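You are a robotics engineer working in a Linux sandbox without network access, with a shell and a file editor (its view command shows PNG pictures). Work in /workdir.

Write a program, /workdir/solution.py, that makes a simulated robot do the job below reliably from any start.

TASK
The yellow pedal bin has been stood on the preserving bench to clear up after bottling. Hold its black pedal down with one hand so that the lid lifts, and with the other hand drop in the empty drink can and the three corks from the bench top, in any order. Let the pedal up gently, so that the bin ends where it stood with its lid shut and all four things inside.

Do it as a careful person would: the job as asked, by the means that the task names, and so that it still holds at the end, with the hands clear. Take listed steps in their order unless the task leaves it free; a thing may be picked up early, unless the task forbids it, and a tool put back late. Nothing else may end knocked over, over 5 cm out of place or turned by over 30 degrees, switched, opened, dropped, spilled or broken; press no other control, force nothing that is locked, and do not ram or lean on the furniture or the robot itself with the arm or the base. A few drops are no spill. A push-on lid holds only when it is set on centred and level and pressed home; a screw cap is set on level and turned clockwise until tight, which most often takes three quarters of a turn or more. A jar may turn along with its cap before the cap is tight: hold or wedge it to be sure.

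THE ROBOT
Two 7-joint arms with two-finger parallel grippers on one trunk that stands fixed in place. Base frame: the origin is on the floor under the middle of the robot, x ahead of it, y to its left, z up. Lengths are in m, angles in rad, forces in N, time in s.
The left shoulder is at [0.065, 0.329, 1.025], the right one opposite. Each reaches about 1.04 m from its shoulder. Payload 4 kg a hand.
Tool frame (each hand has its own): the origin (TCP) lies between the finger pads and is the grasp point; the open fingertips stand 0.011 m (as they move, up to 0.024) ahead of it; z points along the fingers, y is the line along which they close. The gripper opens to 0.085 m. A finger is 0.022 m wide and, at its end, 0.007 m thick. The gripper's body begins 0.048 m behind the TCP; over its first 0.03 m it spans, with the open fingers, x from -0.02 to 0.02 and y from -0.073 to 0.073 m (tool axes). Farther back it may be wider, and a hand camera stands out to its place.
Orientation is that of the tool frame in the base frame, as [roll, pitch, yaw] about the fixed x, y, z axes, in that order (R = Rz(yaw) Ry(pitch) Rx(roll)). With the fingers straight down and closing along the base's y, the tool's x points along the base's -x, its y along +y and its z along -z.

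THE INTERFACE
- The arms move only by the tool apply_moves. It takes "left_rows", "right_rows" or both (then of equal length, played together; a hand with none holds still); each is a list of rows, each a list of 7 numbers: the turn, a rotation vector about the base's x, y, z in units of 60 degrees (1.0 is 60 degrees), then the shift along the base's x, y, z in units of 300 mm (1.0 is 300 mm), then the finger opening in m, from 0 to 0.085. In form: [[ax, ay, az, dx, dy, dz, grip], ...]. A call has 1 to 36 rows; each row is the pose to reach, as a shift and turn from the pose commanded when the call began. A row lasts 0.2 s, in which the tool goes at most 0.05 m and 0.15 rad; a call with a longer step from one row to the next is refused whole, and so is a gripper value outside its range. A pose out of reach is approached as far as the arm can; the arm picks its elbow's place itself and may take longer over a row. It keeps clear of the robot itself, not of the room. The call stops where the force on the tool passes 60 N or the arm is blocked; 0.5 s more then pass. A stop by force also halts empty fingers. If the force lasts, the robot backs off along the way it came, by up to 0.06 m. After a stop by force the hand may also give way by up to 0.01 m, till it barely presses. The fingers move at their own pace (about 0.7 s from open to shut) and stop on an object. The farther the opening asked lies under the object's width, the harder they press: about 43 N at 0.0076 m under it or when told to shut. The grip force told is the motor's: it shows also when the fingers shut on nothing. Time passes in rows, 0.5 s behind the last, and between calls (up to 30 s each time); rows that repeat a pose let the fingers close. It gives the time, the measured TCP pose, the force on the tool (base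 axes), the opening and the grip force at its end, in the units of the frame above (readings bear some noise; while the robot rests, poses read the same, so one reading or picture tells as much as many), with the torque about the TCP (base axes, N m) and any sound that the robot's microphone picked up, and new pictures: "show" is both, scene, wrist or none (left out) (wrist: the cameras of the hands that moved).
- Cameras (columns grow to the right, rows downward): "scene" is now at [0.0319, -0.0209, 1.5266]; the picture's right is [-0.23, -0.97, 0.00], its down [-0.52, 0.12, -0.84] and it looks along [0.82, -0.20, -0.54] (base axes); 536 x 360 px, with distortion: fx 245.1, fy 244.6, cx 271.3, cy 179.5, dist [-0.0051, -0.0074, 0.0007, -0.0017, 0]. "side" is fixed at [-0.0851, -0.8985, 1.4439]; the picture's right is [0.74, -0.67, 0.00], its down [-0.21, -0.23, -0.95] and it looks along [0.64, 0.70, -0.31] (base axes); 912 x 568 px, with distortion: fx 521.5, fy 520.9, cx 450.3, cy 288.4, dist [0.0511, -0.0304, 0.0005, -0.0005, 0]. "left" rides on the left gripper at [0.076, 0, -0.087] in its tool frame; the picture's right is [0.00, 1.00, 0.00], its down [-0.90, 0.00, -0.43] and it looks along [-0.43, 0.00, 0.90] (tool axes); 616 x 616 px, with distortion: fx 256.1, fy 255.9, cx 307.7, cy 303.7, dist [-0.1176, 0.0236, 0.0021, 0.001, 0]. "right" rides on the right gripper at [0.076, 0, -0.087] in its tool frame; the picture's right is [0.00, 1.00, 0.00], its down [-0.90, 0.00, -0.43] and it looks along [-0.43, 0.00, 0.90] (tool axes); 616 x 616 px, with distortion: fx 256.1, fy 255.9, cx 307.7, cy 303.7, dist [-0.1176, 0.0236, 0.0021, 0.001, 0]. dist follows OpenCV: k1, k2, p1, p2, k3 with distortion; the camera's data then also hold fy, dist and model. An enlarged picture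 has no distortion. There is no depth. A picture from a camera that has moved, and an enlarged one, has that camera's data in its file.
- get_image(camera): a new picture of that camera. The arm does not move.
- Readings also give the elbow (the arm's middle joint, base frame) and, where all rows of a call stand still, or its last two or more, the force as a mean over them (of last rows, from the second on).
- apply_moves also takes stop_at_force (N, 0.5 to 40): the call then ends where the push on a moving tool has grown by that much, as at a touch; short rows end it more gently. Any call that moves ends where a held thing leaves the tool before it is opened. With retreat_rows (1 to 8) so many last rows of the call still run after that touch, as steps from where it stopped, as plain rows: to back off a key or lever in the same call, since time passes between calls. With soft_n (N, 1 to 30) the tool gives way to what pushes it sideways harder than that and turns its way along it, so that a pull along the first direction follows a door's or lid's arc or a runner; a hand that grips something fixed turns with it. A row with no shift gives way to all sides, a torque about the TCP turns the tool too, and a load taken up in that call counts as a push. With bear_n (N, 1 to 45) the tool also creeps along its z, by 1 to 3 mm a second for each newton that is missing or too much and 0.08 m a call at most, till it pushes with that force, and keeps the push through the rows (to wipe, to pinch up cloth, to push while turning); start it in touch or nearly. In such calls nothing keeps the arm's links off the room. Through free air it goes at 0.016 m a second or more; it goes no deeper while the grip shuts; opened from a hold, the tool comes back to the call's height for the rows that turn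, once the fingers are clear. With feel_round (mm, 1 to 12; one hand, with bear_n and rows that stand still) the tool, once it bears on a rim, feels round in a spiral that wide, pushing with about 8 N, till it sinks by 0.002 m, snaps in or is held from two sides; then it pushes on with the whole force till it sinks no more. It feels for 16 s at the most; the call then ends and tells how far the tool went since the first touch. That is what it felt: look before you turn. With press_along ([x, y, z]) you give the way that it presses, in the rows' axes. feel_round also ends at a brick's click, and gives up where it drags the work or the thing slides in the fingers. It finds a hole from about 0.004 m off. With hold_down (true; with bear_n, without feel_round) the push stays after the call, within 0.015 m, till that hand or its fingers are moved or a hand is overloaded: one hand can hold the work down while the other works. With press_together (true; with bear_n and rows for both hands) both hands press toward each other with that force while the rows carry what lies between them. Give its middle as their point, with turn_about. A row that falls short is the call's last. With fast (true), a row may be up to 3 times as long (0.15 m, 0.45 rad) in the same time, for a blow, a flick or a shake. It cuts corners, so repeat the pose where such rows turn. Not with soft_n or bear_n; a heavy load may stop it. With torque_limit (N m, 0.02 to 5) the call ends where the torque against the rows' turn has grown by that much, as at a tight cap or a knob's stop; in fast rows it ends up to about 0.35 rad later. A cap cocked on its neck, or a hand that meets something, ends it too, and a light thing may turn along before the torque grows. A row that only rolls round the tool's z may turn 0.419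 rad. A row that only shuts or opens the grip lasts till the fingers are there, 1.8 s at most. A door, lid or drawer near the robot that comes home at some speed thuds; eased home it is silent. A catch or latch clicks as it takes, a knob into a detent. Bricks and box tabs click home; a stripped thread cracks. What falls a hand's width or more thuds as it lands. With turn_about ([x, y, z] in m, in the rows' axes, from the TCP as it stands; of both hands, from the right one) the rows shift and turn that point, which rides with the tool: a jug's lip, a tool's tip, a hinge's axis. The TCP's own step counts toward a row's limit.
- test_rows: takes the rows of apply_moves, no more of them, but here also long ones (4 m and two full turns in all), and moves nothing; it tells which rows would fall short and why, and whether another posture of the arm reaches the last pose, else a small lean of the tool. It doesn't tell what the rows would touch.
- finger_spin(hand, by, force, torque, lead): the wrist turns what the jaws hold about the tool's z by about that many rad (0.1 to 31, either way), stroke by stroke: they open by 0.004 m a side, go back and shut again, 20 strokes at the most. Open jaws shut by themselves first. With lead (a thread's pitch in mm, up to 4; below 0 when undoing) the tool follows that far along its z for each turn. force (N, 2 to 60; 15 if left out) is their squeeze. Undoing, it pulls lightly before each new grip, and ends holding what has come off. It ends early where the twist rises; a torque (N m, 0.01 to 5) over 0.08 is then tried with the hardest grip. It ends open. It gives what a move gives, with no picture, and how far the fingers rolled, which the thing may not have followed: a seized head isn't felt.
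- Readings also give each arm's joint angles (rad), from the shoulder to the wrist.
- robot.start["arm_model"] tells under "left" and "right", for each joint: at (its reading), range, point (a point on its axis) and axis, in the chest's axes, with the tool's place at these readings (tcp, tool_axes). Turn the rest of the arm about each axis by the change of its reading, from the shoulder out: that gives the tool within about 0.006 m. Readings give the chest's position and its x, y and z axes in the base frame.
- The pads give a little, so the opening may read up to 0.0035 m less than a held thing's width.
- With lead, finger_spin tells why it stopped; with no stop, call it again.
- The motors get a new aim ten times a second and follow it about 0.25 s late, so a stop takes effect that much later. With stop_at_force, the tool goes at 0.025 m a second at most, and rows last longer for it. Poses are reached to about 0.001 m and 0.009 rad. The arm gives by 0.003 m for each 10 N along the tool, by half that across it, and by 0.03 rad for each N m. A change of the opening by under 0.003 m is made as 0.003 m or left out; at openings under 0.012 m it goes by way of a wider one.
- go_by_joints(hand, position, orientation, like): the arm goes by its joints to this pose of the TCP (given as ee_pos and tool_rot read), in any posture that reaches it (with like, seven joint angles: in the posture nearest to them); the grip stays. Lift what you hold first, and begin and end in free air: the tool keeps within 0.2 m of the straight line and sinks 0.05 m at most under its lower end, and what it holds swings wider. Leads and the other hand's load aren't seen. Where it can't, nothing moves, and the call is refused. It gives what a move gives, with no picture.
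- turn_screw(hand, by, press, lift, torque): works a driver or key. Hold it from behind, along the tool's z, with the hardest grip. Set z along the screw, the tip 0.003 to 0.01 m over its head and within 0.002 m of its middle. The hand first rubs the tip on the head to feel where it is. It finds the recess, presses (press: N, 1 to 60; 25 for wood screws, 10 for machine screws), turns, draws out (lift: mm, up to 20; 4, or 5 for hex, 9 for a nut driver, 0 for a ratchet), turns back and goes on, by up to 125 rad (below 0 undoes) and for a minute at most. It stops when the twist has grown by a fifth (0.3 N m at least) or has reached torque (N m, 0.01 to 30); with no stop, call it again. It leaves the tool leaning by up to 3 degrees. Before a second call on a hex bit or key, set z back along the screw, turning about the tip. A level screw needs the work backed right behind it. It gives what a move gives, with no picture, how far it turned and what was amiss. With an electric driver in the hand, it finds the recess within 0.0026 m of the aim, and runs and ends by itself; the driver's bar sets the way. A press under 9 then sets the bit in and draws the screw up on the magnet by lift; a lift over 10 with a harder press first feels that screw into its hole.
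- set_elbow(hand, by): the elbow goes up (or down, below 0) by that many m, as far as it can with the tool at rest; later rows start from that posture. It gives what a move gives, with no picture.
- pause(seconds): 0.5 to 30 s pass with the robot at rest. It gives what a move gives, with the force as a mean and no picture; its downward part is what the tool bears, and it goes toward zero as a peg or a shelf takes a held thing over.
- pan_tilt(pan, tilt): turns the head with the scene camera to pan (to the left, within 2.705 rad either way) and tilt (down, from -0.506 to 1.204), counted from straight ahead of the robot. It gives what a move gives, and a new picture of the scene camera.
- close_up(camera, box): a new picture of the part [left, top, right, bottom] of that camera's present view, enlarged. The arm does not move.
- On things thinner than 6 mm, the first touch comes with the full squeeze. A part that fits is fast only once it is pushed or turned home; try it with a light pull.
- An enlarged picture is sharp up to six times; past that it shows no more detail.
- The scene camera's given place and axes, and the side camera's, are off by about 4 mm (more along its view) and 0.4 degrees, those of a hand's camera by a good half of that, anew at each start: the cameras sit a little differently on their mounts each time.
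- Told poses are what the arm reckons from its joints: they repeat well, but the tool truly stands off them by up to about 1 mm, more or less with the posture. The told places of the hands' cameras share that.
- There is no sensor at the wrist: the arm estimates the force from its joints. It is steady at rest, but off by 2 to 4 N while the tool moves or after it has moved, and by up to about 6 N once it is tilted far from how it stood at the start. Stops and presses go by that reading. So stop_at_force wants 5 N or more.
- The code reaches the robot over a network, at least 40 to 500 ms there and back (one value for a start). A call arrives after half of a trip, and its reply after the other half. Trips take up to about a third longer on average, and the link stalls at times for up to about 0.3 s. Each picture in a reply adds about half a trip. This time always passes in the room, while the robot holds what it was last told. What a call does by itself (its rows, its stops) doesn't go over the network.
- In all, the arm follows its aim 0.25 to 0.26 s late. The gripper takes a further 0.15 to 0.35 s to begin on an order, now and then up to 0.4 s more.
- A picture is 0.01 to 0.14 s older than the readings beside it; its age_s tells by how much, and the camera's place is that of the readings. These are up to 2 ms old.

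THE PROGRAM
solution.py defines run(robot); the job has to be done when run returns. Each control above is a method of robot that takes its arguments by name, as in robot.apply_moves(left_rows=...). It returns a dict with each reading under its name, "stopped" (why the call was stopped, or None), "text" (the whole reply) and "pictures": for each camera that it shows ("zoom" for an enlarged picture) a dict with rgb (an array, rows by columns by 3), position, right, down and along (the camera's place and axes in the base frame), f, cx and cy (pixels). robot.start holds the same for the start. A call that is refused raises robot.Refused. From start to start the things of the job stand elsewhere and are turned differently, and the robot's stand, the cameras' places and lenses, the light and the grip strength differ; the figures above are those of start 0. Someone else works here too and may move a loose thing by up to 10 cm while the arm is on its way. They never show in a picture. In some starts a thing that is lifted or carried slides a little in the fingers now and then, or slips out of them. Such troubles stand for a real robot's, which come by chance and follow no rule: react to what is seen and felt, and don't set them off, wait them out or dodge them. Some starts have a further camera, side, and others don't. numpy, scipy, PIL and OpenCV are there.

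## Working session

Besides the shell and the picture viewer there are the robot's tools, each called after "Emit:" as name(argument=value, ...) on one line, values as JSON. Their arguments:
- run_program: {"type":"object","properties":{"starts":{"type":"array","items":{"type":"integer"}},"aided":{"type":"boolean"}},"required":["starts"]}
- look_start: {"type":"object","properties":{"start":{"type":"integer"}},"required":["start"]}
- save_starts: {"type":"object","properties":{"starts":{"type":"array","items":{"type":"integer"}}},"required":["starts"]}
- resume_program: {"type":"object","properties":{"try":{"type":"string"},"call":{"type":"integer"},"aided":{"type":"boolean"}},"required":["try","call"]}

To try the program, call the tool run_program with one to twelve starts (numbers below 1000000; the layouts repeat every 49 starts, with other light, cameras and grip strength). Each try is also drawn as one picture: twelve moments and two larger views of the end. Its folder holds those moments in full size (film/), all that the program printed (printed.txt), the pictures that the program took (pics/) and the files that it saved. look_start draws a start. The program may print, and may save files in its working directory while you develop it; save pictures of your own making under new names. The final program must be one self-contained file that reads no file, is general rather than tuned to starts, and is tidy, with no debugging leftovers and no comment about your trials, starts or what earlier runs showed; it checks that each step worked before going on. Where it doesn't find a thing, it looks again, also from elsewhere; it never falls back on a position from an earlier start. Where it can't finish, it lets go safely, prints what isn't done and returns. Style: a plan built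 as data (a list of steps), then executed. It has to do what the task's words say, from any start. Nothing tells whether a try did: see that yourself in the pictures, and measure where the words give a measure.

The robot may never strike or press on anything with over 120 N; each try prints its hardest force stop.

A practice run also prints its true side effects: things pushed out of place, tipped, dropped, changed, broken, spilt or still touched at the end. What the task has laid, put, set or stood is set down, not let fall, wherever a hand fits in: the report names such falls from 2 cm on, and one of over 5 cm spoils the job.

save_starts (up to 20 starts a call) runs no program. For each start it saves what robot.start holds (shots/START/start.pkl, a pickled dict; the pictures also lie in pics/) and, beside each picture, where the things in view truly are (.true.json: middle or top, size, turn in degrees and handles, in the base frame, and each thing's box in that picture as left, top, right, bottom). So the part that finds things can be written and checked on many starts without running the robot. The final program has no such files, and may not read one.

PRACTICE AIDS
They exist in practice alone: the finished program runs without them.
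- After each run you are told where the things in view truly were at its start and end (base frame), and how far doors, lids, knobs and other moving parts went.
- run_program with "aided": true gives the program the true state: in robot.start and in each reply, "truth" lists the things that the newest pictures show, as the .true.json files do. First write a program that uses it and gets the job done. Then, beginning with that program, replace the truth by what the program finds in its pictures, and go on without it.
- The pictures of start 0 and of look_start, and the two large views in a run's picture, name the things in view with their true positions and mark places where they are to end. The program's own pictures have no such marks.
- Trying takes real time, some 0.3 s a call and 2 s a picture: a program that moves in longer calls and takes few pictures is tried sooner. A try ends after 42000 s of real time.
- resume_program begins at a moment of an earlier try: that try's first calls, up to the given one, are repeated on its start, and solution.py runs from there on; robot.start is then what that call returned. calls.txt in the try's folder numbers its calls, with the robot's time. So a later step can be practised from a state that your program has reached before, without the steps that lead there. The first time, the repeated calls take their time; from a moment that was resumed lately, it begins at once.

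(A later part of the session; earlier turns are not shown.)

Emit:
run_program(starts=[19,1,4,6,33,35,36,45])

```text
start 19: the program ran to its end; ended at 503 s after 253 calls; force stops 0; side effects: empty can on the floor; picture: runs/017_start19/film.png
truly, at the start (base frame, m): empty lemonade can middle [0.555, -0.235, 0.917], turned 51.0 degrees; yellow recycling bin middle [0.705, -0.013, 1.032], turned 2.0 degrees; cork middle [0.603, 0.299, 0.881], turned 124.0 degrees; cork middle [0.602, 0.156, 0.881], turned -74.0 degrees; cork middle [0.853, 0.265, 0.881], turned -9.0 degrees; vinegar cruet middle [0.55, 0.416, 0.902], turned -90.0 degrees; lettuce middle [0.55, 0.6, 0.906], turned -90.0 degrees; vinegar crock tap middle [0.765, 0.38, 1.043], turned to 0.0 degrees (shut 0.0, open 90.0); yellow recycling bin pedal middle [0.709, -0.163, 0.899], turned to -0.0 degrees (shut 0.0, open 6.0)
truly, at the end (base frame, m): empty lemonade can middle [0.411, -0.044, 0.058], turned -96.0 degrees; yellow recycling bin middle [0.705, -0.013, 1.032], turned 2.0 degrees; cork middle [0.784, -0.054, 0.896], turned 92.0 degrees; cork middle [0.659, -0.044, 0.896], turned -81.0 degrees; cork middle [0.886, 1.311, 0.012], turned -42.0 degrees; lettuce middle [0.55, 0.6, 0.906], turned -90.0 degrees; vinegar cruet middle [0.55, 0.416, 0.902], turned -90.0 degrees
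truly, parts that move: vinegar crock tap turns from 0 (shut) to 90 (open) degrees: 0 at the start, 0 to 0 on the way, 0 at the end; yellow recycling bin pedal turns from 0 (shut) to 6 (open) degrees: -0 at the start, -0 to 6.5 on the way, -0 at the end; yellow recycling bin lid turns from 0 (shut) to 94 (open) degrees: -0 at the start, -0 to 66.9 on the way, -0 at the end; can crusher lever turns from 0 (shut) to 85 (open) degrees: 85 at the start, 85 to 85 on the way, 85 at the end; jar of mirabelles clip turns from 0 (shut) to 110 (open) degrees: -0 at the start, -0 to -0 on the way, -0 at the end; empty preserving jar lid turns from 0 (shut) to 115 (open) degrees: -0 at the start, -0 to -0 on the way, -0 at the end; salad spinner lid turns from 0 (shut) to 100 (open) degrees: -0 at the start, -0 to -0 on the way, -0 at the end; spinner basket turns from 0 (shut) to 360 (open) degrees: 0 at the start, 0 to 0 on the way, 0 at the end
a can has slipped out of the fingers
a can is left for later: a can is not to be seen
drop_in: the lid has come down
put_back: there is no clear way for the arm
a cork has slipped out of the fingers
a cork is left for later: a cork is not to be seen
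Not done: 1 can(s) not known to be in the bin; Not done: 1 cork(s) not known to be in the bin
real 1319 cpu 29 calls 253

start 1: the program ran to its end; ended at 763 s after 391 calls; force stops 0; side effects: vinegar crock was pushed out of place; picture: runs/017_start1/film.png
truly, at the start (base frame, m): empty lemonade can middle [0.573, 0.117, 0.917], turned 63.0 degrees; yellow recycling bin middle [0.536, 0.41, 1.032], turned 151.0 degrees; cork middle [0.252, 0.437, 0.881], turned 78.0 degrees; cork middle [0.187, 0.464, 0.881], turned -49.0 degrees; cork middle [0.524, 0.674, 0.881], turned -138.0 degrees; yellow recycling bin lid middle [0.536, 0.411, 1.223], turned to -0.0 degrees (shut 0.0, open 94.0); yellow recycling bin pedal middle [0.608, 0.542, 0.899], turned to -0.0 degrees (shut 0.0, open 6.0)
truly, at the end (base frame, m): empty lemonade can middle [0.574, 0.43, 0.917], turned -48.0 degrees; yellow recycling bin middle [0.534, 0.41, 1.032], turned 150.0 degrees; cork middle [0.549, 0.501, 0.896], turned -107.0 degrees; cork middle [0.458, 0.366, 0.896], turned 109.0 degrees; cork middle [0.452, 0.465, 0.896], turned -40.0 degrees; vinegar cruet middle [0.165, 0.612, 0.902], turned -45.0 degrees; lettuce middle [-0.035, 0.813, 0.906], turned -45.0 degrees; vinegar crock tap middle [0.169, 0.999, 1.043], turned to 1.6 degrees (shut 0.0, open 90.0); vinegar crock middle [0.244, 0.961, 1.014], turned -117.0 degrees
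truly, parts that move: yellow recycling bin lid turns from 0 (shut) to 94 (open) degrees: -0 at the start, -0 to 68.2 on the way, -0 at the end; yellow recycling bin pedal turns from 0 (shut) to 6 (open) degrees: -0 at the start, -0 to 6.5 on the way, -0 at the end; vinegar crock tap turns from 0 (shut) to 90 (open) degrees: 0 at the start, 0 to 1.6 on the way, 1.6 at the end; salad spinner lid turns from 0 (shut) to 100 (open) degrees: -0 at the start, -0 to -0 on the way, -0 at the end; spinner basket turns from 0 (shut) to 360 (open) degrees: 0 at the start, 0 to 0 on the way, 0 at the end; salad spinner crank turns from 0 (shut) to 360 (open) degrees: -0 at the start, -0 to -0 on the way, -0 at the end; can crusher lever turns from 0 (shut) to 85 (open) degrees: 85 at the start, 85 to 85 on the way, 85 at the end; jar of mirabelles clip turns from 0 (shut) to 110 (open) degrees: -0 at the start, -0 to -0 on the way, -0 at the end
turn_bin: the left arm did not get to where it was sent
turn_bin: the left arm did not get to where it was sent
turn_bin: the left arm did not get to where it was sent
turn_bin: the left arm did not get to where it was sent
turn_bin: the left arm did not get to where it was sent
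Done.
real 1852 cpu 109 calls 391

start 4: the program ran to its end; ended at 633 s after 286 calls; force stops 0; side effects: none; picture: runs/017_start4/film.png
truly, at the start (base frame, m): empty lemonade can middle [0.551, -0.09, 0.917], turned 137.0 degrees; yellow recycling bin middle [0.86, 0.155, 1.032], turned 80.0 degrees; cork middle [0.614, 0.35, 0.881], turned -9.0 degrees; cork middle [0.589, 0.507, 0.881], turned 153.0 degrees; cork middle [0.528, 0.008, 0.881], turned -66.0 degrees; vinegar cruet middle [0.55, 0.38, 0.902], turned -90.0 degrees; vinegar crock tap middle [0.765, 0.43, 1.043], turned to 0.0 degrees (shut 0.0, open 90.0); lettuce middle [0.55, 0.65, 0.906], turned -90.0 degrees
truly, at the end (base frame, m): empty lemonade can middle [0.921, 0.135, 0.917], turned 147.0 degrees; yellow recycling bin middle [0.861, 0.155, 1.032], turned 78.0 degrees; cork middle [0.82, 0.201, 0.896], turned -107.0 degrees; cork middle [0.858, 0.235, 0.896], turned -133.0 degrees; cork middle [0.821, 0.157, 0.896], turned -134.0 degrees
truly, parts that move: vinegar crock tap turns from 0 (shut) to 90 (open) degrees: 0 at the start, 0 to 0 on the way, 0 at the end; yellow recycling bin lid turns from 0 (shut) to 94 (open) degrees: -0 at the start, -0 to 68.2 on the way, -0 at the end; yellow recycling bin pedal turns from 0 (shut) to 6 (open) degrees: -0 at the start, -0 to 6.5 on the way, -0 at the end; empty preserving jar lid turns from 0 (shut) to 115 (open) degrees: -0 at the start, -0 to -0 on the way, -0 at the end; can crusher lever turns from 0 (shut) to 85 (open) degrees: 85 at the start, 85 to 85 on the way, 85 at the end; jar of mirabelles clip turns from 0 (shut) to 110 (open) degrees: -0 at the start, -0 to -0 on the way, -0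 at the end; jar of cherries clip turns from 0 (shut) to 110 (open) degrees: -0 at the start, -0 to -0 on the way, -0 at the end; jar of mirabelles lid turns from 0 (shut) to 115 (open) degrees: -0 at the start, -0 to -0 on the way, -0 at the end
a cork is left for later: a cork could not be picked up
drop_in: the lid has come down
Done.
real 1669 cpu 102 calls 286

start 6: the program ran to its end; ended at 367 s after 157 calls; force stops 0; side effects: none; picture: runs/017_start6/film.png
truly, at the start (base frame, m): empty lemonade can middle [0.609, -0.204, 0.917], turned -145.0 degrees; yellow recycling bin middle [0.728, 0.175, 1.032], turned 86.0 degrees; cork middle [0.563, 0.329, 0.881], turned 180.0 degrees; cork middle [0.541, 0.532, 0.881], turned -134.0 degrees; cork middle [0.554, 0.212, 0.881], turned 141.0 degrees; vinegar cruet middle [0.566, 0.41, 0.902], turned -90.0 degrees; yellow recycling bin lid middle [0.729, 0.175, 1.223], turned to -0.0 degrees (shut 0.0, open 94.0); lettuce middle [0.6, 0.65, 0.906], turned -90.0 degrees
truly, at the end (base frame, m): empty lemonade can middle [0.77, 0.141, 0.917], turned 28.0 degrees; yellow recycling bin middle [0.739, 0.178, 1.032], turned 87.0 degrees; cork middle [0.814, 0.237, 0.896], turned -171.0 degrees; cork middle [0.799, 0.197, 0.896], turned -101.0 degrees; cork middle [0.755, 0.076, 0.905], turned 137.0 degrees
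truly, parts that move: yellow recycling bin lid turns from 0 (shut) to 94 (open) degrees: -0 at the start, -0 to 68.2 on the way, -0 at the end; can crusher lever turns from 0 (shut) to 85 (open) degrees: 85 at the start, 85 to 85 on the way, 85 at the end; yellow recycling bin pedal turns from 0 (shut) to 6 (open) degrees: -0 at the start, -0 to 6.5 on the way, -0 at the end; vinegar crock tap turns from 0 (shut) to 90 (open) degrees: 0 at the start, 0 to 0 on the way, 0 at the end; empty preserving jar lid turns from 0 (shut) to 115 (open) degrees: -0 at the start, -0 to -0 on the way, -0 at the end; empty preserving jar lid turns from 0 (shut) to 115 (open) degrees: -0 at the start, -0 to -0 on the way, -0 at the end; empty preserving jar lid turns from 0 (shut) to 115 (open) degrees: -0 at the start, -0 to -0 on the way, -0 at the end; jar of mirabelles clip turns from 0 (shut) to 110 (open) degrees: -0 at the start, -0 to -0 on the way, -0 at the end
Done.
real 918 cpu 18 calls 157

start 33: the program ran to its end; ended at 732 s after 325 calls; force stops 0; side effects: none; picture: runs/017_start33/film.png
truly, at the start (base frame, m): empty lemonade can middle [0.622, -0.365, 0.917], turned -44.0 degrees; yellow recycling bin middle [0.922, -0.196, 1.032], turned 120.0 degrees; cork middle [0.662, -0.224, 0.881], turned -116.0 degrees; cork middle [0.549, -0.019, 0.881], turned 150.0 degrees; cork middle [0.697, 0.025, 0.881], turned 37.0 degrees; lettuce middle [0.6, 0.55, 0.906], turned -90.0 degrees; vinegar cruet middle [0.6, 0.122, 0.902], turned -90.0 degrees
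truly, at the end (base frame, m): empty lemonade can middle [0.614, -0.351, 0.917], turned -45.0 degrees; yellow recycling bin middle [0.926, -0.195, 1.032], turned 170.0 degrees; cork middle [0.612, -0.192, 0.881], turned -113.0 degrees; cork middle [0.84, -0.169, 0.896], turned 30.0 degrees; cork middle [0.98, -0.225, 0.896], turned 21.0 degrees; lettuce middle [0.6, 0.55, 0.906], turned -90.0 degrees
truly, parts that move: yellow recycling bin pedal turns from 0 (shut) to 6 (open) degrees: -0 at the start, -0 to 6.5 on the way, -0 at the end; yellow recycling bin lid turns from 0 (shut) to 94 (open) degrees: -0 at the start, -0 to 68.2 on the way, -0 at the end; vinegar crock tap turns from 0 (shut) to 90 (open) degrees: 0 at the start, 0 to 0 on the way, 0 at the end; can crusher lever turns from 0 (shut) to 85 (open) degrees: 85 at the start, 85 to 85 on the way, 85 at the end; jar of mirabelles clip turns from 0 (shut) to 110 (open) degrees: -0 at the start, -0 to -0 on the way, -0 at the end; jar of ratatouille clip turns from 0 (shut) to 110 (open) degrees: -0 at the start, -0 to -0 on the way, -0 at the end; jar of stewed apple clip turns from 0 (shut) to 110 (open) degrees: -0 at the start, -0 to -0 on the way, -0 at the end
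a cork is left for later: a cork could not be picked up
a can is left for later: the right arm did not get to where it was sent
turn_bin: the right arm did not get to where it was sent
turn_bin: the right arm did not get to where it was sent
turn_bin: the right arm did not get to where it was sent
turn_bin: the right arm did not get to where it was sent
turn_bin: the right arm did not get to where it was sent
turn_back: the right arm did not get to where it was sent
Not done: 1 can(s) not known to be in the bin; Not done: 1 cork(s) not known to be in the bin; Not done: the bin does not stand as it stood
real 1687 cpu 41 calls 325

start 35: the program ran to its end; ended at 467 s after 202 calls; force stops 0; side effects: none; picture: runs/017_start35/film.png
truly, at the start (base frame, m): empty lemonade can middle [0.495, -0.287, 0.917], turned -41.0 degrees; yellow recycling bin middle [0.9, -0.074, 1.032], turned -159.0 degrees; cork middle [0.587, 0.214, 0.881], turned -36.0 degrees; cork middle [0.462, 0.493, 0.881], turned 149.0 degrees; cork middle [0.774, 0.124, 0.881], turned -99.0 degrees; vinegar cruet middle [0.55, 0.413, 0.902], turned -90.0 degrees; lettuce middle [0.55, 0.6, 0.906], turned -90.0 degrees; vinegar crock tap middle [0.765, 0.38, 1.043], turned to 0.0 degrees (shut 0.0, open 90.0)
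truly, at the end (base frame, m): empty lemonade can middle [0.889, -0.057, 0.941], turned -112.0 degrees; yellow recycling bin middle [0.902, -0.07, 1.032], turned -161.0 degrees; cork middle [0.924, -0.016, 0.896], turned 139.0 degrees; cork middle [0.899, -0.048, 1.011], turned -48.0 degrees; cork middle [0.978, -0.049, 0.896], turned -146.0 degrees; lettuce middle [0.55, 0.6, 0.906], turned -90.0 degrees; vinegar cruet middle [0.55, 0.413, 0.902], turned -90.0 degrees
truly, parts that move: vinegar crock tap turns from 0 (shut) to 90 (open) degrees: 0 at the start, 0 to 0 on the way, 0 at the end; yellow recycling bin pedal turns from 0 (shut) to 6 (open) degrees: -0 at the start, -0 to 5.7 on the way, -0 at the end; yellow recycling bin lid turns from 0 (shut) to 94 (open) degrees: -0 at the start, -0 to 56.7 on the way, -0 at the end; can crusher lever turns from 0 (shut) to 85 (open) degrees: 85 at the start, 85 to 85 on the way, 85 at the end; jar of mirabelles clip turns from 0 (shut) to 110 (open) degrees: -0 at the start, -0 to -0 on the way, -0 at the end; empty preserving jar lid turns from 0 (shut) to 115 (open) degrees: -0 at the start, -0 to -0 on the way, -0 at the end; empty preserving jar lid turns from 0 (shut) to 115 (open) degrees: -0 at the start, -0 to -0 on the way, -0 at the end; empty preserving jar lid turns from 0 (shut) to 115 (open) degrees: -0 at the start, -0 to -0 on the way, -0 at the end
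a can has slipped out of the fingers
a cork has slipped out of the fingers
Done.
real 1240 cpu 19 calls 202

start 36: the program ran to its end; ended at 1821 s after 1122 calls; force stops 0; side effects: none; picture: runs/017_start36/film.png
truly, at the start (base frame, m): empty lemonade can middle [0.546, -0.125, 0.917], turned 65.0 degrees; yellow recycling bin middle [0.945, -0.188, 1.032], turned 1.0 degrees; cork middle [0.608, 0.021, 0.881], turned 77.0 degrees; cork middle [0.574, 0.462, 0.881], turned 43.0 degrees; cork middle [0.771, 0.209, 0.881], turned 48.0 degrees; vinegar cruet middle [0.6, 0.388, 0.902], turned -90.0 degrees; lettuce middle [0.6, 0.55, 0.906], turned -90.0 degrees; vinegar crock tap middle [0.815, 0.33, 1.043], turned to 0.0 degrees (shut 0.0, open 90.0)
truly, at the end (base frame, m): empty lemonade can middle [0.923, -0.193, 0.941], turned -140.0 degrees; yellow recycling bin middle [0.946, -0.183, 1.032], turned 4.0 degrees; cork middle [0.947, -0.132, 0.896], turned 148.0 degrees; cork middle [1.008, -0.139, 0.896], turned 120.0 degrees; cork middle [1.042, -0.188, 0.896], turned -176.0 degrees; lettuce middle [0.606, 0.556, 0.906], turned -90.0 degrees; vinegar cruet middle [0.6, 0.388, 0.902], turned -90.0 degrees
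truly, parts that move: vinegar crock tap turns from 0 (shut) to 90 (open) degrees: 0 at the start, 0 to 0 on the way, 0 at the end; yellow recycling bin lid turns from 0 (shut) to 94 (open) degrees: -0 at the start, -0 to 68.2 on the way, -0 at the end; yellow recycling bin pedal turns from 0 (shut) to 6 (open) degrees: -0 at the start, -0 to 6.5 on the way, -0 at the end; can crusher lever turns from 0 (shut) to 85 (open) degrees: 85 at the start, 85 to 85 on the way, 85 at the end; empty preserving jar lid turns from 0 (shut) to 115 (open) degrees: -0 at the start, -0 to -0 on the way, -0 at the end; empty preserving jar lid turns from 0 (shut) to 115 (open) degrees: -0 at the start, -0 to -0 on the way, -0 at the end; empty preserving jar lid turns from 0 (shut) to 115 (open) degrees: -0 at the start, -0 to -0 on the way, -0 at the end; salad spinner lid turns from 0 (shut) to 100 (open) degrees: -0 at the start, -0 to -0 on the way, -0 at the end
turn_bin: the bin could not be turned
turn_bin: the bin could not be turned
turn_bin: the bin could not be turned
Done.
real 4760 cpu 171 calls 1122

start 45: the program ran to its end; ended at 367 s after 158 calls; force stops 0; side effects: none; picture: runs/017_start45/film.png
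truly, at the start (base frame, m): empty lemonade can middle [0.508, -0.286, 0.917], turned 116.0 degrees; yellow recycling bin middle [0.705, -0.009, 1.032], turned 92.0 degrees; cork middle [0.488, 0.282, 0.881], turned -90.0 degrees; cork middle [0.522, 0.228, 0.881], turned -115.0 degrees; cork middle [0.615, 0.319, 0.881], turned 51.0 degrees; vinegar cruet middle [0.489, 0.46, 0.902], turned -90.0 degrees; vinegar crock tap middle [0.765, 0.48, 1.043], turned to 0.0 degrees (shut 0.0, open 90.0)
truly, at the end (base frame, m): empty lemonade can middle [0.781, 0.018, 0.941], turned -143.0 degrees; yellow recycling bin middle [0.708, -0.01, 1.032], turned 92.0 degrees; cork middle [0.757, -0.097, 0.896], turned -55.0 degrees; cork middle [0.681, -0.034, 0.896], turned -55.0 degrees; cork middle [0.775, -0.063, 0.896], turned 60.0 degrees; vinegar cruet middle [0.489, 0.46, 0.902], turned -90.0 degrees; tall fridge-freezer fridge door middle [0.401, -0.919, 1.262], turned to 0.0 degrees (shut 0.0, open 112.0); lettuce middle [0.55, 0.7, 0.906], turned -90.0 degrees
truly, parts that move: vinegar crock tap turns from 0 (shut) to 90 (open) degrees: 0 at the start, 0 to 0 on the way, 0 at the end; tall fridge-freezer fridge door turns from 0 (shut) to 112 (open) degrees: 0 at the start, 0 to 0 on the way, 0 at the end; yellow recycling bin pedal turns from 0 (shut) to 6 (open) degrees: -0 at the start, -0 to 6.5 on the way, -0 at the end; yellow recycling bin lid turns from 0 (shut) to 94 (open) degrees: -0 at the start, -0 to 68.2 on the way, -0 at the end; can crusher lever turns from 0 (shut) to 85 (open) degrees: 85 at the start, 85 to 85 on the way, 85 at the end; empty preserving jar lid turns from 0 (shut) to 115 (open) degrees: -0 at the start, -0 to -0 on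 the way, -0 at the end; jar of mirabelles clip turns from 0 (shut) to 110 (open) degrees: -0 at the start, -0 to -0 on the way, -0 at the end; jar of stewed apple clip turns from 0 (shut) to 110 (open) degrees: -0 at the start, -0 to -0 on the way, -0 at the end
Done.
real 916 cpu 18 calls 158
```

```bash
cd /workdir && ls && ls runs | tail -20 && wc -l src/*.py && cat build.sh && cat dev/wrap.py
```

```text
__pycache__
build.sh
dev
dev_common.py
pics
runs
shots
solution.py
src
src_bak1
start0
starts.txt
view
010_start7
010_start8
010_start9
011_start0
012_start0
013_start0
014_start0
015_start0
015_start2
015_start5
015_start9
016_start19
017_start1
017_start19
017_start33
017_start35
017_start36
017_start4
017_start45
017_start6
  320 src/p1_base.py
  115 src/p2_arm.py
  205 src/p3_see.py
  204 src/p4_find.py
  220 src/p5_poses.py
  114 src/p6_plan.py
  104 src/p7_body.py
  461 src/p8_job.py
 1743 total
#!/bin/bash
# ./build.sh [dev]  -> solution.py (dev: with trace lines and the call recorder)
cd /workdir
if [ "$1" = dev ]; then cat src/p*.py dev/wrap.py > solution.py; else cat src/p*.py | grep -v '^ *trace(' > solution.py; fi
python3 -m py_compile solution.py && wc -l solution.py


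import pickle as _pickle, traceback as _tb, time as _time
_run = run
def trace(*a):
    with open('trace.txt', 'a') as f: print(*a, file=f)
class _Rec:
    def __init__(s, r): s._r, s.start, s.Refused, s.log = r, r.start, r.Refused, []
    def __getattr__(s, name):
        def f(**kw):
            try: out = getattr(s._r, name)(**kw)
            except s._r.Refused as e:
                s.log.append((name, kw, str(e))); raise
            s.log.append((name, kw, out))
            heard = [l for l in out.get('text', '').splitlines() if 'heard' in l]
            if out.get('stopped') or heard: trace('   [', len(s.log), name, out.get('time'), out.get('stopped'), heard, ']')
            return out
        return f
def run(robot):
    np.set_printoptions(precision=3, suppress=True, linewidth=200)
    rec = _Rec(robot); t0 = _time.time(); c0 = _time.process_time()
    try: _run(rec)
    except Exception: print(_tb.format_exc())
    print('real', round(_time.time() - t0), 'cpu', round(_time.process_time() - c0), 'calls', len(rec.log))
    _pickle.dump((dict(robot.start), rec.log), open('log.pkl', 'wb'))
```

```bash
cd /workdir && cat src/p1*.py src/p2*.py
```

```text
"""Hold the pedal of the yellow bin down and drop in the drink can and the three corks.

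The head camera surveys the bench. A plan is then built as a list of steps and executed:
things that the dropping hand cannot get at are passed over to its side, the bin is turned
on the spot if its pedal cannot be reached, one hand holds the pedal while the other drops
the things in, the pedal is eased up, and the bin is turned back.

A pose is [x, y, z, heading, pitch, roll] in m and degrees: the fingers point along the
heading, pitched down, and at roll 0 the hand camera is on top.
"""
import itertools
from dataclasses import dataclass, field, replace

import cv2
import numpy as np
from numpy.lib.stride_tricks import sliding_window_view
from scipy.ndimage import map_coordinates
from scipy.optimize import least_squares, linear_sum_assignment, minimize
from scipy.spatial.distance import cdist
from scipy.spatial.transform import Rotation

SIDES = ("left", "right")
OTHER = {"left": "right", "right": "left"}
OUTWARD = {"left": 1.0, "right": -1.0}
UP = np.array([0.0, 0.0, 1.0])

BENCH_Z, BENCH_LENGTH = 0.86, 1.58
SHELF_Z, SHELF_DEPTH = 1.48, 0.23
WANTED = {"can": 1, "cork": 3}
SIZES = {"can": (0.033, 0.115), "cork": (0.012, 0.042)}  # radius, length

# Round things are outlined as (height over the bench, radius).
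BIN_YELLOW = ((0.024, 0.119), (0.345, 0.119), (0.354, 0.124), (0.366, 0.114), (0.378, 0.075), (0.383, 0.01))
OUTLINES = {"can": ((0.014, 0.033), (0.095, 0.033), (0.115, 0.028)), "cork": ((0.0, 0.0125), (0.042, 0.0125))}
CROCK_POT = ((0.125, 0.06), (0.17, 0.083), (0.25, 0.083), (0.32, 0.053))
CRUET_GLASS = ((0.0, 0.026), (0.02, 0.032), (0.06, 0.031), (0.085, 0.02))
CRUET = (0.033, 0.087)
BIN_RADIUS, BIN_MOUTH, BIN_RIM_Z, BIN_TOP_Z = 0.125, 0.11, 1.208, 1.245

# The bin's black parts: span toward the pedal, half width, span in z.
BIN_PARTS = {"pedal": ((0.124, 0.173), 0.044, (0.894, 0.904)),
             "tab": ((0.122, 0.142), 0.038, (1.208, 1.214)),
             "hinge": ((-0.132, -0.12), 0.033, (1.178, 1.222))}
PEDAL_SPOT, PEDAL_Z, PEDAL_TRAVEL = 0.152, 0.904, 0.028
LID_OPEN = 68.0


class Trouble(Exception):
    """A step did not work out."""


# ---------------------------------------------------------------- geometry

def unit(v):
    return v / np.maximum(np.linalg.norm(v, axis=-1, keepdims=True), 1e-9)


def dot(a, b):
    return (a * b).sum(-1)


def wrap(degrees):
    return (degrees + 180.0) % 360.0 - 180.0


def level(degrees):
    """The horizontal unit vector with this heading."""
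    a = np.radians(degrees)
    return np.stack([np.cos(a), np.sin(a), np.zeros_like(a)], -1)


def heading_of(v):
    return np.degrees(np.arctan2(v[..., 1], v[..., 0]))


def at_height(xy, z):
    return np.array([xy[0], xy[1], z])


def apart(a, b):
    """Horizontal distance."""
    return np.linalg.norm(a[..., :2] - b[..., :2], axis=-1)


def grid(*axes):
    return np.array(list(itertools.product(*axes)), float)


def frames(poses):
    """Tool axes, as matrix columns, of poses or of their last three numbers."""
    poses = np.asarray(poses, float)
    ahead = level(poses[..., -3])
    pitch, roll = np.radians(poses[..., -2, None]), np.radians(poses[..., -1, None])
    z = ahead * np.cos(pitch) - UP * np.sin(pitch)
    top = ahead * np.sin(pitch) + UP * np.cos(pitch)
    x = top * np.cos(roll) + np.cross(z, top) * np.sin(roll)
    return np.stack([x, np.cross(z, x), z], -1)


def aimed(points, angles, lead=(0.0, 0.0, 0.0)):
    """Poses with these angles that put the tool point `lead` at `points`."""
    places = points - frames(angles) @ np.asarray(lead, float)
    return np.concatenate([places, np.broadcast_to(angles, places.shape)], -1)


def shifted(poses, by):
    moved = np.array(poses, float)
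    moved[..., :3] += by
    return moved


def backed(poses, distance):
    return shifted(poses, -distance * frames(poses)[..., 2])


def between(a, b, count):
    """`count` poses from a to b, on an axis before the last."""
    share = np.linspace(0.0, 1.0, count)[:, None]
    return a[..., None, :] * (1 - share) + b[..., None, :] * share


def rings(foot, outline, axis=UP, count=32):
    """Points on a body of revolution."""
    first = unit(np.cross(axis, [0.3, 0.2, 0.9]))
    angle = np.linspace(0, 2 * np.pi, count, endpoint=False)[:, None]
    circle = np.cos(angle) * first + np.sin(angle) * np.cross(axis, first)
    return np.concatenate([foot + height * axis + radius * circle for height, radius in outline])


# ---------------------------------------------------------------- the room

@dataclass
class Cylinder:
    centre: np.ndarray
    radius: float
    half: float
    axis: np.ndarray = field(default_factory=UP.copy)

    def distance(self, points):
        offset = points - self.centre
        along = offset @ self.axis
        out = np.sqrt(np.maximum(dot(offset, offset) - along ** 2, 0)) - self.radius
        over = np.abs(along) - self.half
        return np.minimum(np.maximum(out, over), 0) + np.hypot(np.maximum(out, 0), np.maximum(over, 0))

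    def corners(self):
        return rings(self.centre, ((-self.half, self.radius), (self.half, self.radius)), self.axis)


def post(xy, radius, top, bottom=BENCH_Z):
    return Cylinder(at_height(xy, (top + bottom) / 2), radius, (top - bottom) / 2)


class Box:
    """An upright box with spans along a heading, to the left of it and in z."""

    def __init__(self, origin, heading, *spans):
        self.axes = np.array([level(heading), level(heading + 90.0), UP])
        spans = np.array(spans, float)
        self.centre = at_height(origin, 0.0) + spans.mean(1) @ self.axes
        self.half = np.ptp(spans, axis=1) / 2

    def distance(self, points):
        out = np.abs((points - self.centre) @ self.axes.T) - self.half
        return np.minimum(out.max(-1), 0) + np.linalg.norm(np.maximum(out, 0), axis=-1)

    def corners(self):
        return self.centre + (grid((-1, 1), (-1, 1), (-1, 1)) * self.half) @ self.axes


@dataclass
class Balls:
    balls: np.ndarray  # rows of x, y, z, radius

    def distance(self, points):
        return (cdist(points, self.balls[:, :3]) - self.balls[:, 3]).min(1, initial=1.0)


@dataclass
class Bench:
    heading: float  # toward the wall
    front: float
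    wall: float
    end: float      # its right end, counted to the left

    def local(self, points):
        return points @ level(self.heading), points @ level(self.heading + 90.0)

    def point(self, depth, along):
        depth, along = np.asarray(depth)[..., None], np.asarray(along)[..., None]
        return depth * level(self.heading) + along * level(self.heading + 90.0) + BENCH_Z * UP

    def inset(self, points):
        """How far points lie inside the edges of the top."""
        depth, along = self.local(points)
        return np.min([depth - self.front, self.wall - depth, along - self.end, self.end + BENCH_LENGTH - along], 0)

    def solids(self):
        """The wall, the shelf with its brackets, and the cabinet past the right end with its handles."""
        spans = [((self.wall, 3), (-3, 3), (0, 3)),
                 ((self.wall - 0.03, 3), (-3, 3), (SHELF_Z - 0.09, 3)),
                 ((self.wall - SHELF_DEPTH, 3), (-3, 3), (SHELF_Z, 3)),
                 ((self.front - 0.08, 3), (-3, self.end - 0.03), (0, 3)),
                 ((self.front - 0.14, 3), (-3, self.end - 0.07), (0, 3))]
        return [Box((0, 0), self.heading, *s) for s in spans]


def crock_solids(xy, heading):
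    """The vinegar crock with its tap, on a round seat with four splayed legs."""
    steps = ((0.091, 0.095, 0.125), (0.085, 0.125, 0.275), (0.068, 0.275, 0.323))
    tap = post(xy - 0.105 * level(heading)[:2], 0.032, BENCH_Z + 0.2, BENCH_Z + 0.11)
    legs = [Cylinder(at_height(xy, BENCH_Z + 0.05) + 0.092 * out, 0.011, 0.052, unit(UP - 0.2 * out))
            for out in level(heading + np.arange(45.0, 360.0, 90.0))]
    return [post(xy, radius, BENCH_Z + top, BENCH_Z + bottom) for radius, bottom, top in steps] + [tap] + legs


def crusher_solids(front, heading):
    """The can crusher with its raised lever, from the middle of its plate's front edge."""
    steps = (((0, 0.26), 0.063, 0.025), ((0.13, 0.26), 0.035, 0.27), ((0.19, 0.26), 0.018, 0.47))
    return [Box(front, heading, span, (-half, half), (BENCH_Z, BENCH_Z + top)) for span, half, top in steps]


@dataclass
class Bin:
    xy: np.ndarray
    yaw: float = 0.0  # where its pedal points
    is_open: bool = False

    def part(self, name):
        out, half, heights = BIN_PARTS[name]
        return Box(self.xy, self.yaw, out, (-half, half), heights)

    def pedal_spot(self):
        return at_height(self.xy, PEDAL_Z) + PEDAL_SPOT * level(self.yaw)

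    def body(self):
        return post(self.xy, BIN_RADIUS, BIN_RIM_Z if self.is_open else BIN_TOP_Z)

    def raised_lid(self):
        ahead, angle = level(self.yaw), np.radians(LID_OPEN)
        along = ahead * np.cos(angle) + UP * np.sin(angle)
        normal = UP * np.cos(angle) - ahead * np.sin(angle)
        hinge = at_height(self.xy, BIN_RIM_Z) - BIN_RADIUS * ahead
        return [Cylinder(hinge + BIN_RADIUS * along + 0.015 * normal, BIN_RADIUS + 0.003, 0.022, normal),
                Cylinder(hinge + 0.245 * along + 0.004 * normal, 0.04, 0.008, normal)]

    def solids(self, pedal=True):
        lid = self.raised_lid() if self.is_open else [self.part("tab")]
        return [self.body(), self.part("hinge")] + lid + [self.part("pedal")] * pedal

    def swept(self):
        """The rings through which its pedal and its lid's parts go as it is turned."""
        return [post(self.xy, 0.18, PEDAL_Z + 0.005), post(self.xy, 0.146, BIN_TOP_Z - 0.015, 1.175)]


@dataclass(eq=False)
class Thing:
    kind: str
    xy: np.ndarray
    lying: float = None  # the heading of its axis, if it does not stand

    def solid(self):
        radius, length = SIZES[self.kind]
        if self.lying is None:
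            return post(self.xy, radius, BENCH_Z + length)
        return Cylinder(at_height(self.xy, BENCH_Z + radius), radius, length / 2, level(self.lying))

    def is_like(self, other):
        """Whether a grasp that was chosen for the other one suits this one, once shifted."""
        if self.lying is None or other.lying is None:
            return self.lying is other.lying and apart(self.xy, other.xy) < 0.02
        return abs(wrap(2 * (self.lying - other.lying))) < 24 and apart(self.xy, other.xy) < 0.02

    def outline(self):
        """Points on the part of it that stands out from the wood."""
        solid, length = self.solid(), SIZES[self.kind][1]
        return rings(solid.centre - length / 2 * solid.axis, OUTLINES[self.kind], solid.axis, 16)

    def balls(self):
        """Spheres (x, y, z, radius) that fill it."""
        solid = self.solid()
        steps = np.linspace(-1, 1, 3)[:, None] * (solid.half - 0.6 * solid.radius)
        return np.c_[solid.centre + steps * solid.axis, np.full(3, 1.15 * solid.radius)]


@dataclass
class Room:
    bin: Bin = None
    bench: Bench = None
    fixtures: list = field(default_factory=list)  # solids of the tall things by the wall
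    clutter: list = field(default_factory=list)   # solids of other things on the bench
    cruet: list = field(default_factory=list)
    things: list = field(default_factory=list)    # the can and the corks that lie about

    def others(self):
        """The solids on the bench that hide what is behind them."""
        return self.fixtures + self.clutter + self.bin.solids()

    def surroundings(self, without=()):
        """All solids but the bin's."""
        loose = [thing.solid() for thing in self.things if thing not in without]
        return self.bench.solids() + self.fixtures + self.clutter + self.cruet + loose

    def solids(self, without=()):
        return self.surroundings(without) + self.bin.solids()


def gap_to(solids, balls):
    """The least gap between each set of spheres [..., n, 4] and the solids, up to 0.1 m."""
    sets = balls.reshape(-1, *balls.shape[-2:])
    points, radii = sets[..., :3], sets[..., 3]
    middles = points.mean(1)
    extents = (np.linalg.norm(points - middles[:, None], axis=-1) + radii).max(1)
    least = np.full(len(sets), 0.1)
    for solid in solids:
        near = np.nonzero(solid.distance(middles) - extents < least)[0]
        if len(near):
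            gaps = solid.distance(points[near].reshape(-1, 3)).reshape(len(near), -1) - radii[near]
            least[near] = np.minimum(least[near], gaps.min(1))
    return least.reshape(balls.shape[:-2])


# ---------------------------------------------------------------- the arms

FULL_OPEN = 0.085
TRUNK = post((0.0, 0.0), 0.09, 1.65, 0.0)


def finger_reach(opening):
    """How far the fingertips stand ahead of the TCP."""
    return np.sqrt(0.0575 ** 2 - (opening / 2 - 0.0057) ** 2) - 0.033


def finger_balls(opening):
    """Spheres in the tool frame that fill the two finger pads."""
    y, tip = opening / 2 + 0.0035, finger_reach(opening)
    return grid((-0.005, 0.005), (-y, y), (tip - 0.006, tip - 0.022), (0.007,))


def hand_balls(opening):
    """Spheres in the tool frame that fill the hand behind the pads, with its cameras."""
    w, tip, share = opening / 2, finger_reach(opening), opening / FULL_OPEN
    joint = np.array([w + 0.024, tip - 0.051])
    knuckle = np.array([0.055 + 0.007 * share, -0.064 - 0.023 * share])
    paired = [(0, w + 0.011, tip - 0.036, 0.014), (0, *joint, 0.015), (0, *(joint + knuckle) / 2, 0.017),
              (0, *knuckle, 0.019), (0, w / 2 + 0.011, -0.056, 0.02), (0, 0.026, -0.078, 0.026),
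              (0.06, 0.026, -0.16, 0.028)]
    single = [(0, 0, -0.105, 0.043), (0, 0, -0.14, 0.046), (0, 0, -0.185, 0.049), (0, 0, -0.23, 0.052),
              (0.081, 0, -0.098, 0.031), (0.055, 0, -0.125, 0.024)]
    return np.concatenate([paired, np.array(paired) * [1, -1, 1, 1], single])


def gripper_balls(opening):
    return np.concatenate([finger_balls(opening), hand_balls(opening)])


def placed(balls, places, axes):
    """Spheres of the tool frame in the base frame."""
    centres = places[..., None, :] + balls[:, :3] @ np.swapaxes(axes, -1, -2)
    return np.concatenate([centres, np.broadcast_to(balls[:, 3:], centres.shape[:-1] + (1,))], -1)


def link_balls(shoulder, elbow, wrist):
    """Spheres that fill the upper arm, the forearm and the wrist joint."""
    stations = [(shoulder, elbow, share, 0.065) for share in (0.25, 0.5, 0.75)]
    stations += [(elbow, wrist, *s) for s in ((0, 0.08), (0.25, 0.065), (0.5, 0.055), (0.75, 0.062), (1, 0.072))]
    centres = np.stack([a + share * (b - a) for a, b, share, _ in stations], -2)
    radii = np.array([[s[3]] for s in stations])
    return np.concatenate([centres, np.broadcast_to(radii, centres.shape[:-1] + (1,))], -1)


class Arm:
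    """The kinematics of one arm, which is worked with its elbow up."""

    def __init__(self, start, side):
        model, chest = start["arm_model"][side], np.array(start["chest position"])
        self.zero = np.array(model["at"])
        self.points = np.array(model["point"]) + chest
        self.joint_axes = unit(np.array(model["axis"]))
        self.tcp = np.array(model["tcp"]) + chest
        self.tool_axes = np.array(model["tool_axes"]).T
        self.shoulder = at_height(self.points[0], self.points[1, 2])
        self.upper, self.fore, self.tool = np.linalg.norm(
            np.diff([*self.points[[1, 3, 5]], self.tcp], axis=0), axis=1)

    def forward(self, joints):
        """The TCP, the tool's axes and the joints' places at these joint angles."""
        turn, shift, places = np.eye(3), np.zeros(3), []
        turns = Rotation.from_rotvec(self.joint_axes * (joints - self.zero)[:, None]).as_matrix()
        for point, own in zip(self.points, turns):
            places.append(turn @ point + shift)
            shift, turn = turn @ (point - own @ point) + shift, turn @ own
        return turn @ self.tcp + shift, turn @ self.tool_axes, places

    def posture(self, pose):
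        """Joint angles for a pose, with the elbow up and the joints near their middles."""
        axes = frames(pose)

        def misfit(joints):
            tcp, tool, _ = self.forward(joints)
            return np.r_[tcp - pose[:3], 0.3 * Rotation.from_matrix(tool @ axes.T).as_rotvec(), 0.1 * joints[2]]

        swing = np.radians(heading_of(pose[:3] - self.tool * axes[:, 2] - self.shoulder))
        return least_squares(misfit, [swing * self.joint_axes[0, 2], 0.3, 0, 1.6, 0, 0.8, 0]).x

    def balls_at(self, joints, opening):
        tcp, axes, places = self.forward(np.asarray(joints))
        return np.concatenate([link_balls(self.shoulder, places[3], places[5]),
                               placed(gripper_balls(opening), tcp, axes)])

    def balls_in(self, pose, opening):
        return np.concatenate([self.limb(pose)[0], placed(gripper_balls(opening), pose[:3], frames(pose))])

    def bearing(self, point):
        return float(heading_of(point[:2] - self.shoulder[:2]))

    def limb(self, poses):
        """The links' spheres at these poses, and how much reach and joint range is to spare."""
        axes = frames(poses)
        tool = axes[..., 2]
        wrist = poses[..., :3] - self.tool * tool
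        span = np.linalg.norm(wrist - self.shoulder, axis=-1)
        line = unit(wrist - self.shoulder)
        side = unit(np.cross(UP, line))
        along = (self.upper ** 2 - self.fore ** 2 + span ** 2) / (2 * span)
        rise = np.sqrt(np.maximum(self.upper ** 2 - along ** 2, 0))
        elbow = self.shoulder + along[..., None] * line + rise[..., None] * np.cross(line, side)
        forearm = unit(wrist - elbow)
        ahead, aside, under = dot(tool, forearm), dot(tool, side), dot(tool, np.cross(side, forearm))
        carried = side - (aside / np.maximum(1 + ahead, 0.1))[..., None] * (forearm + tool)
        twist = np.arctan2(dot(carried, axes[..., 0]), -dot(carried, axes[..., 1]))
        last_joint = twist - np.arctan2(aside, np.maximum(under, 0) + 0.05)
        spare = np.min([self.upper + self.fore - 0.012 - span, span - 0.28, apart(wrist, self.shoulder) - 0.14,
                        0.1 * (ahead + 0.33), 0.15 * (under + 0.15), 0.05 * (2.7 - np.abs(last_joint))], 0)
        return link_balls(self.shoulder, elbow, wrist), spare
```

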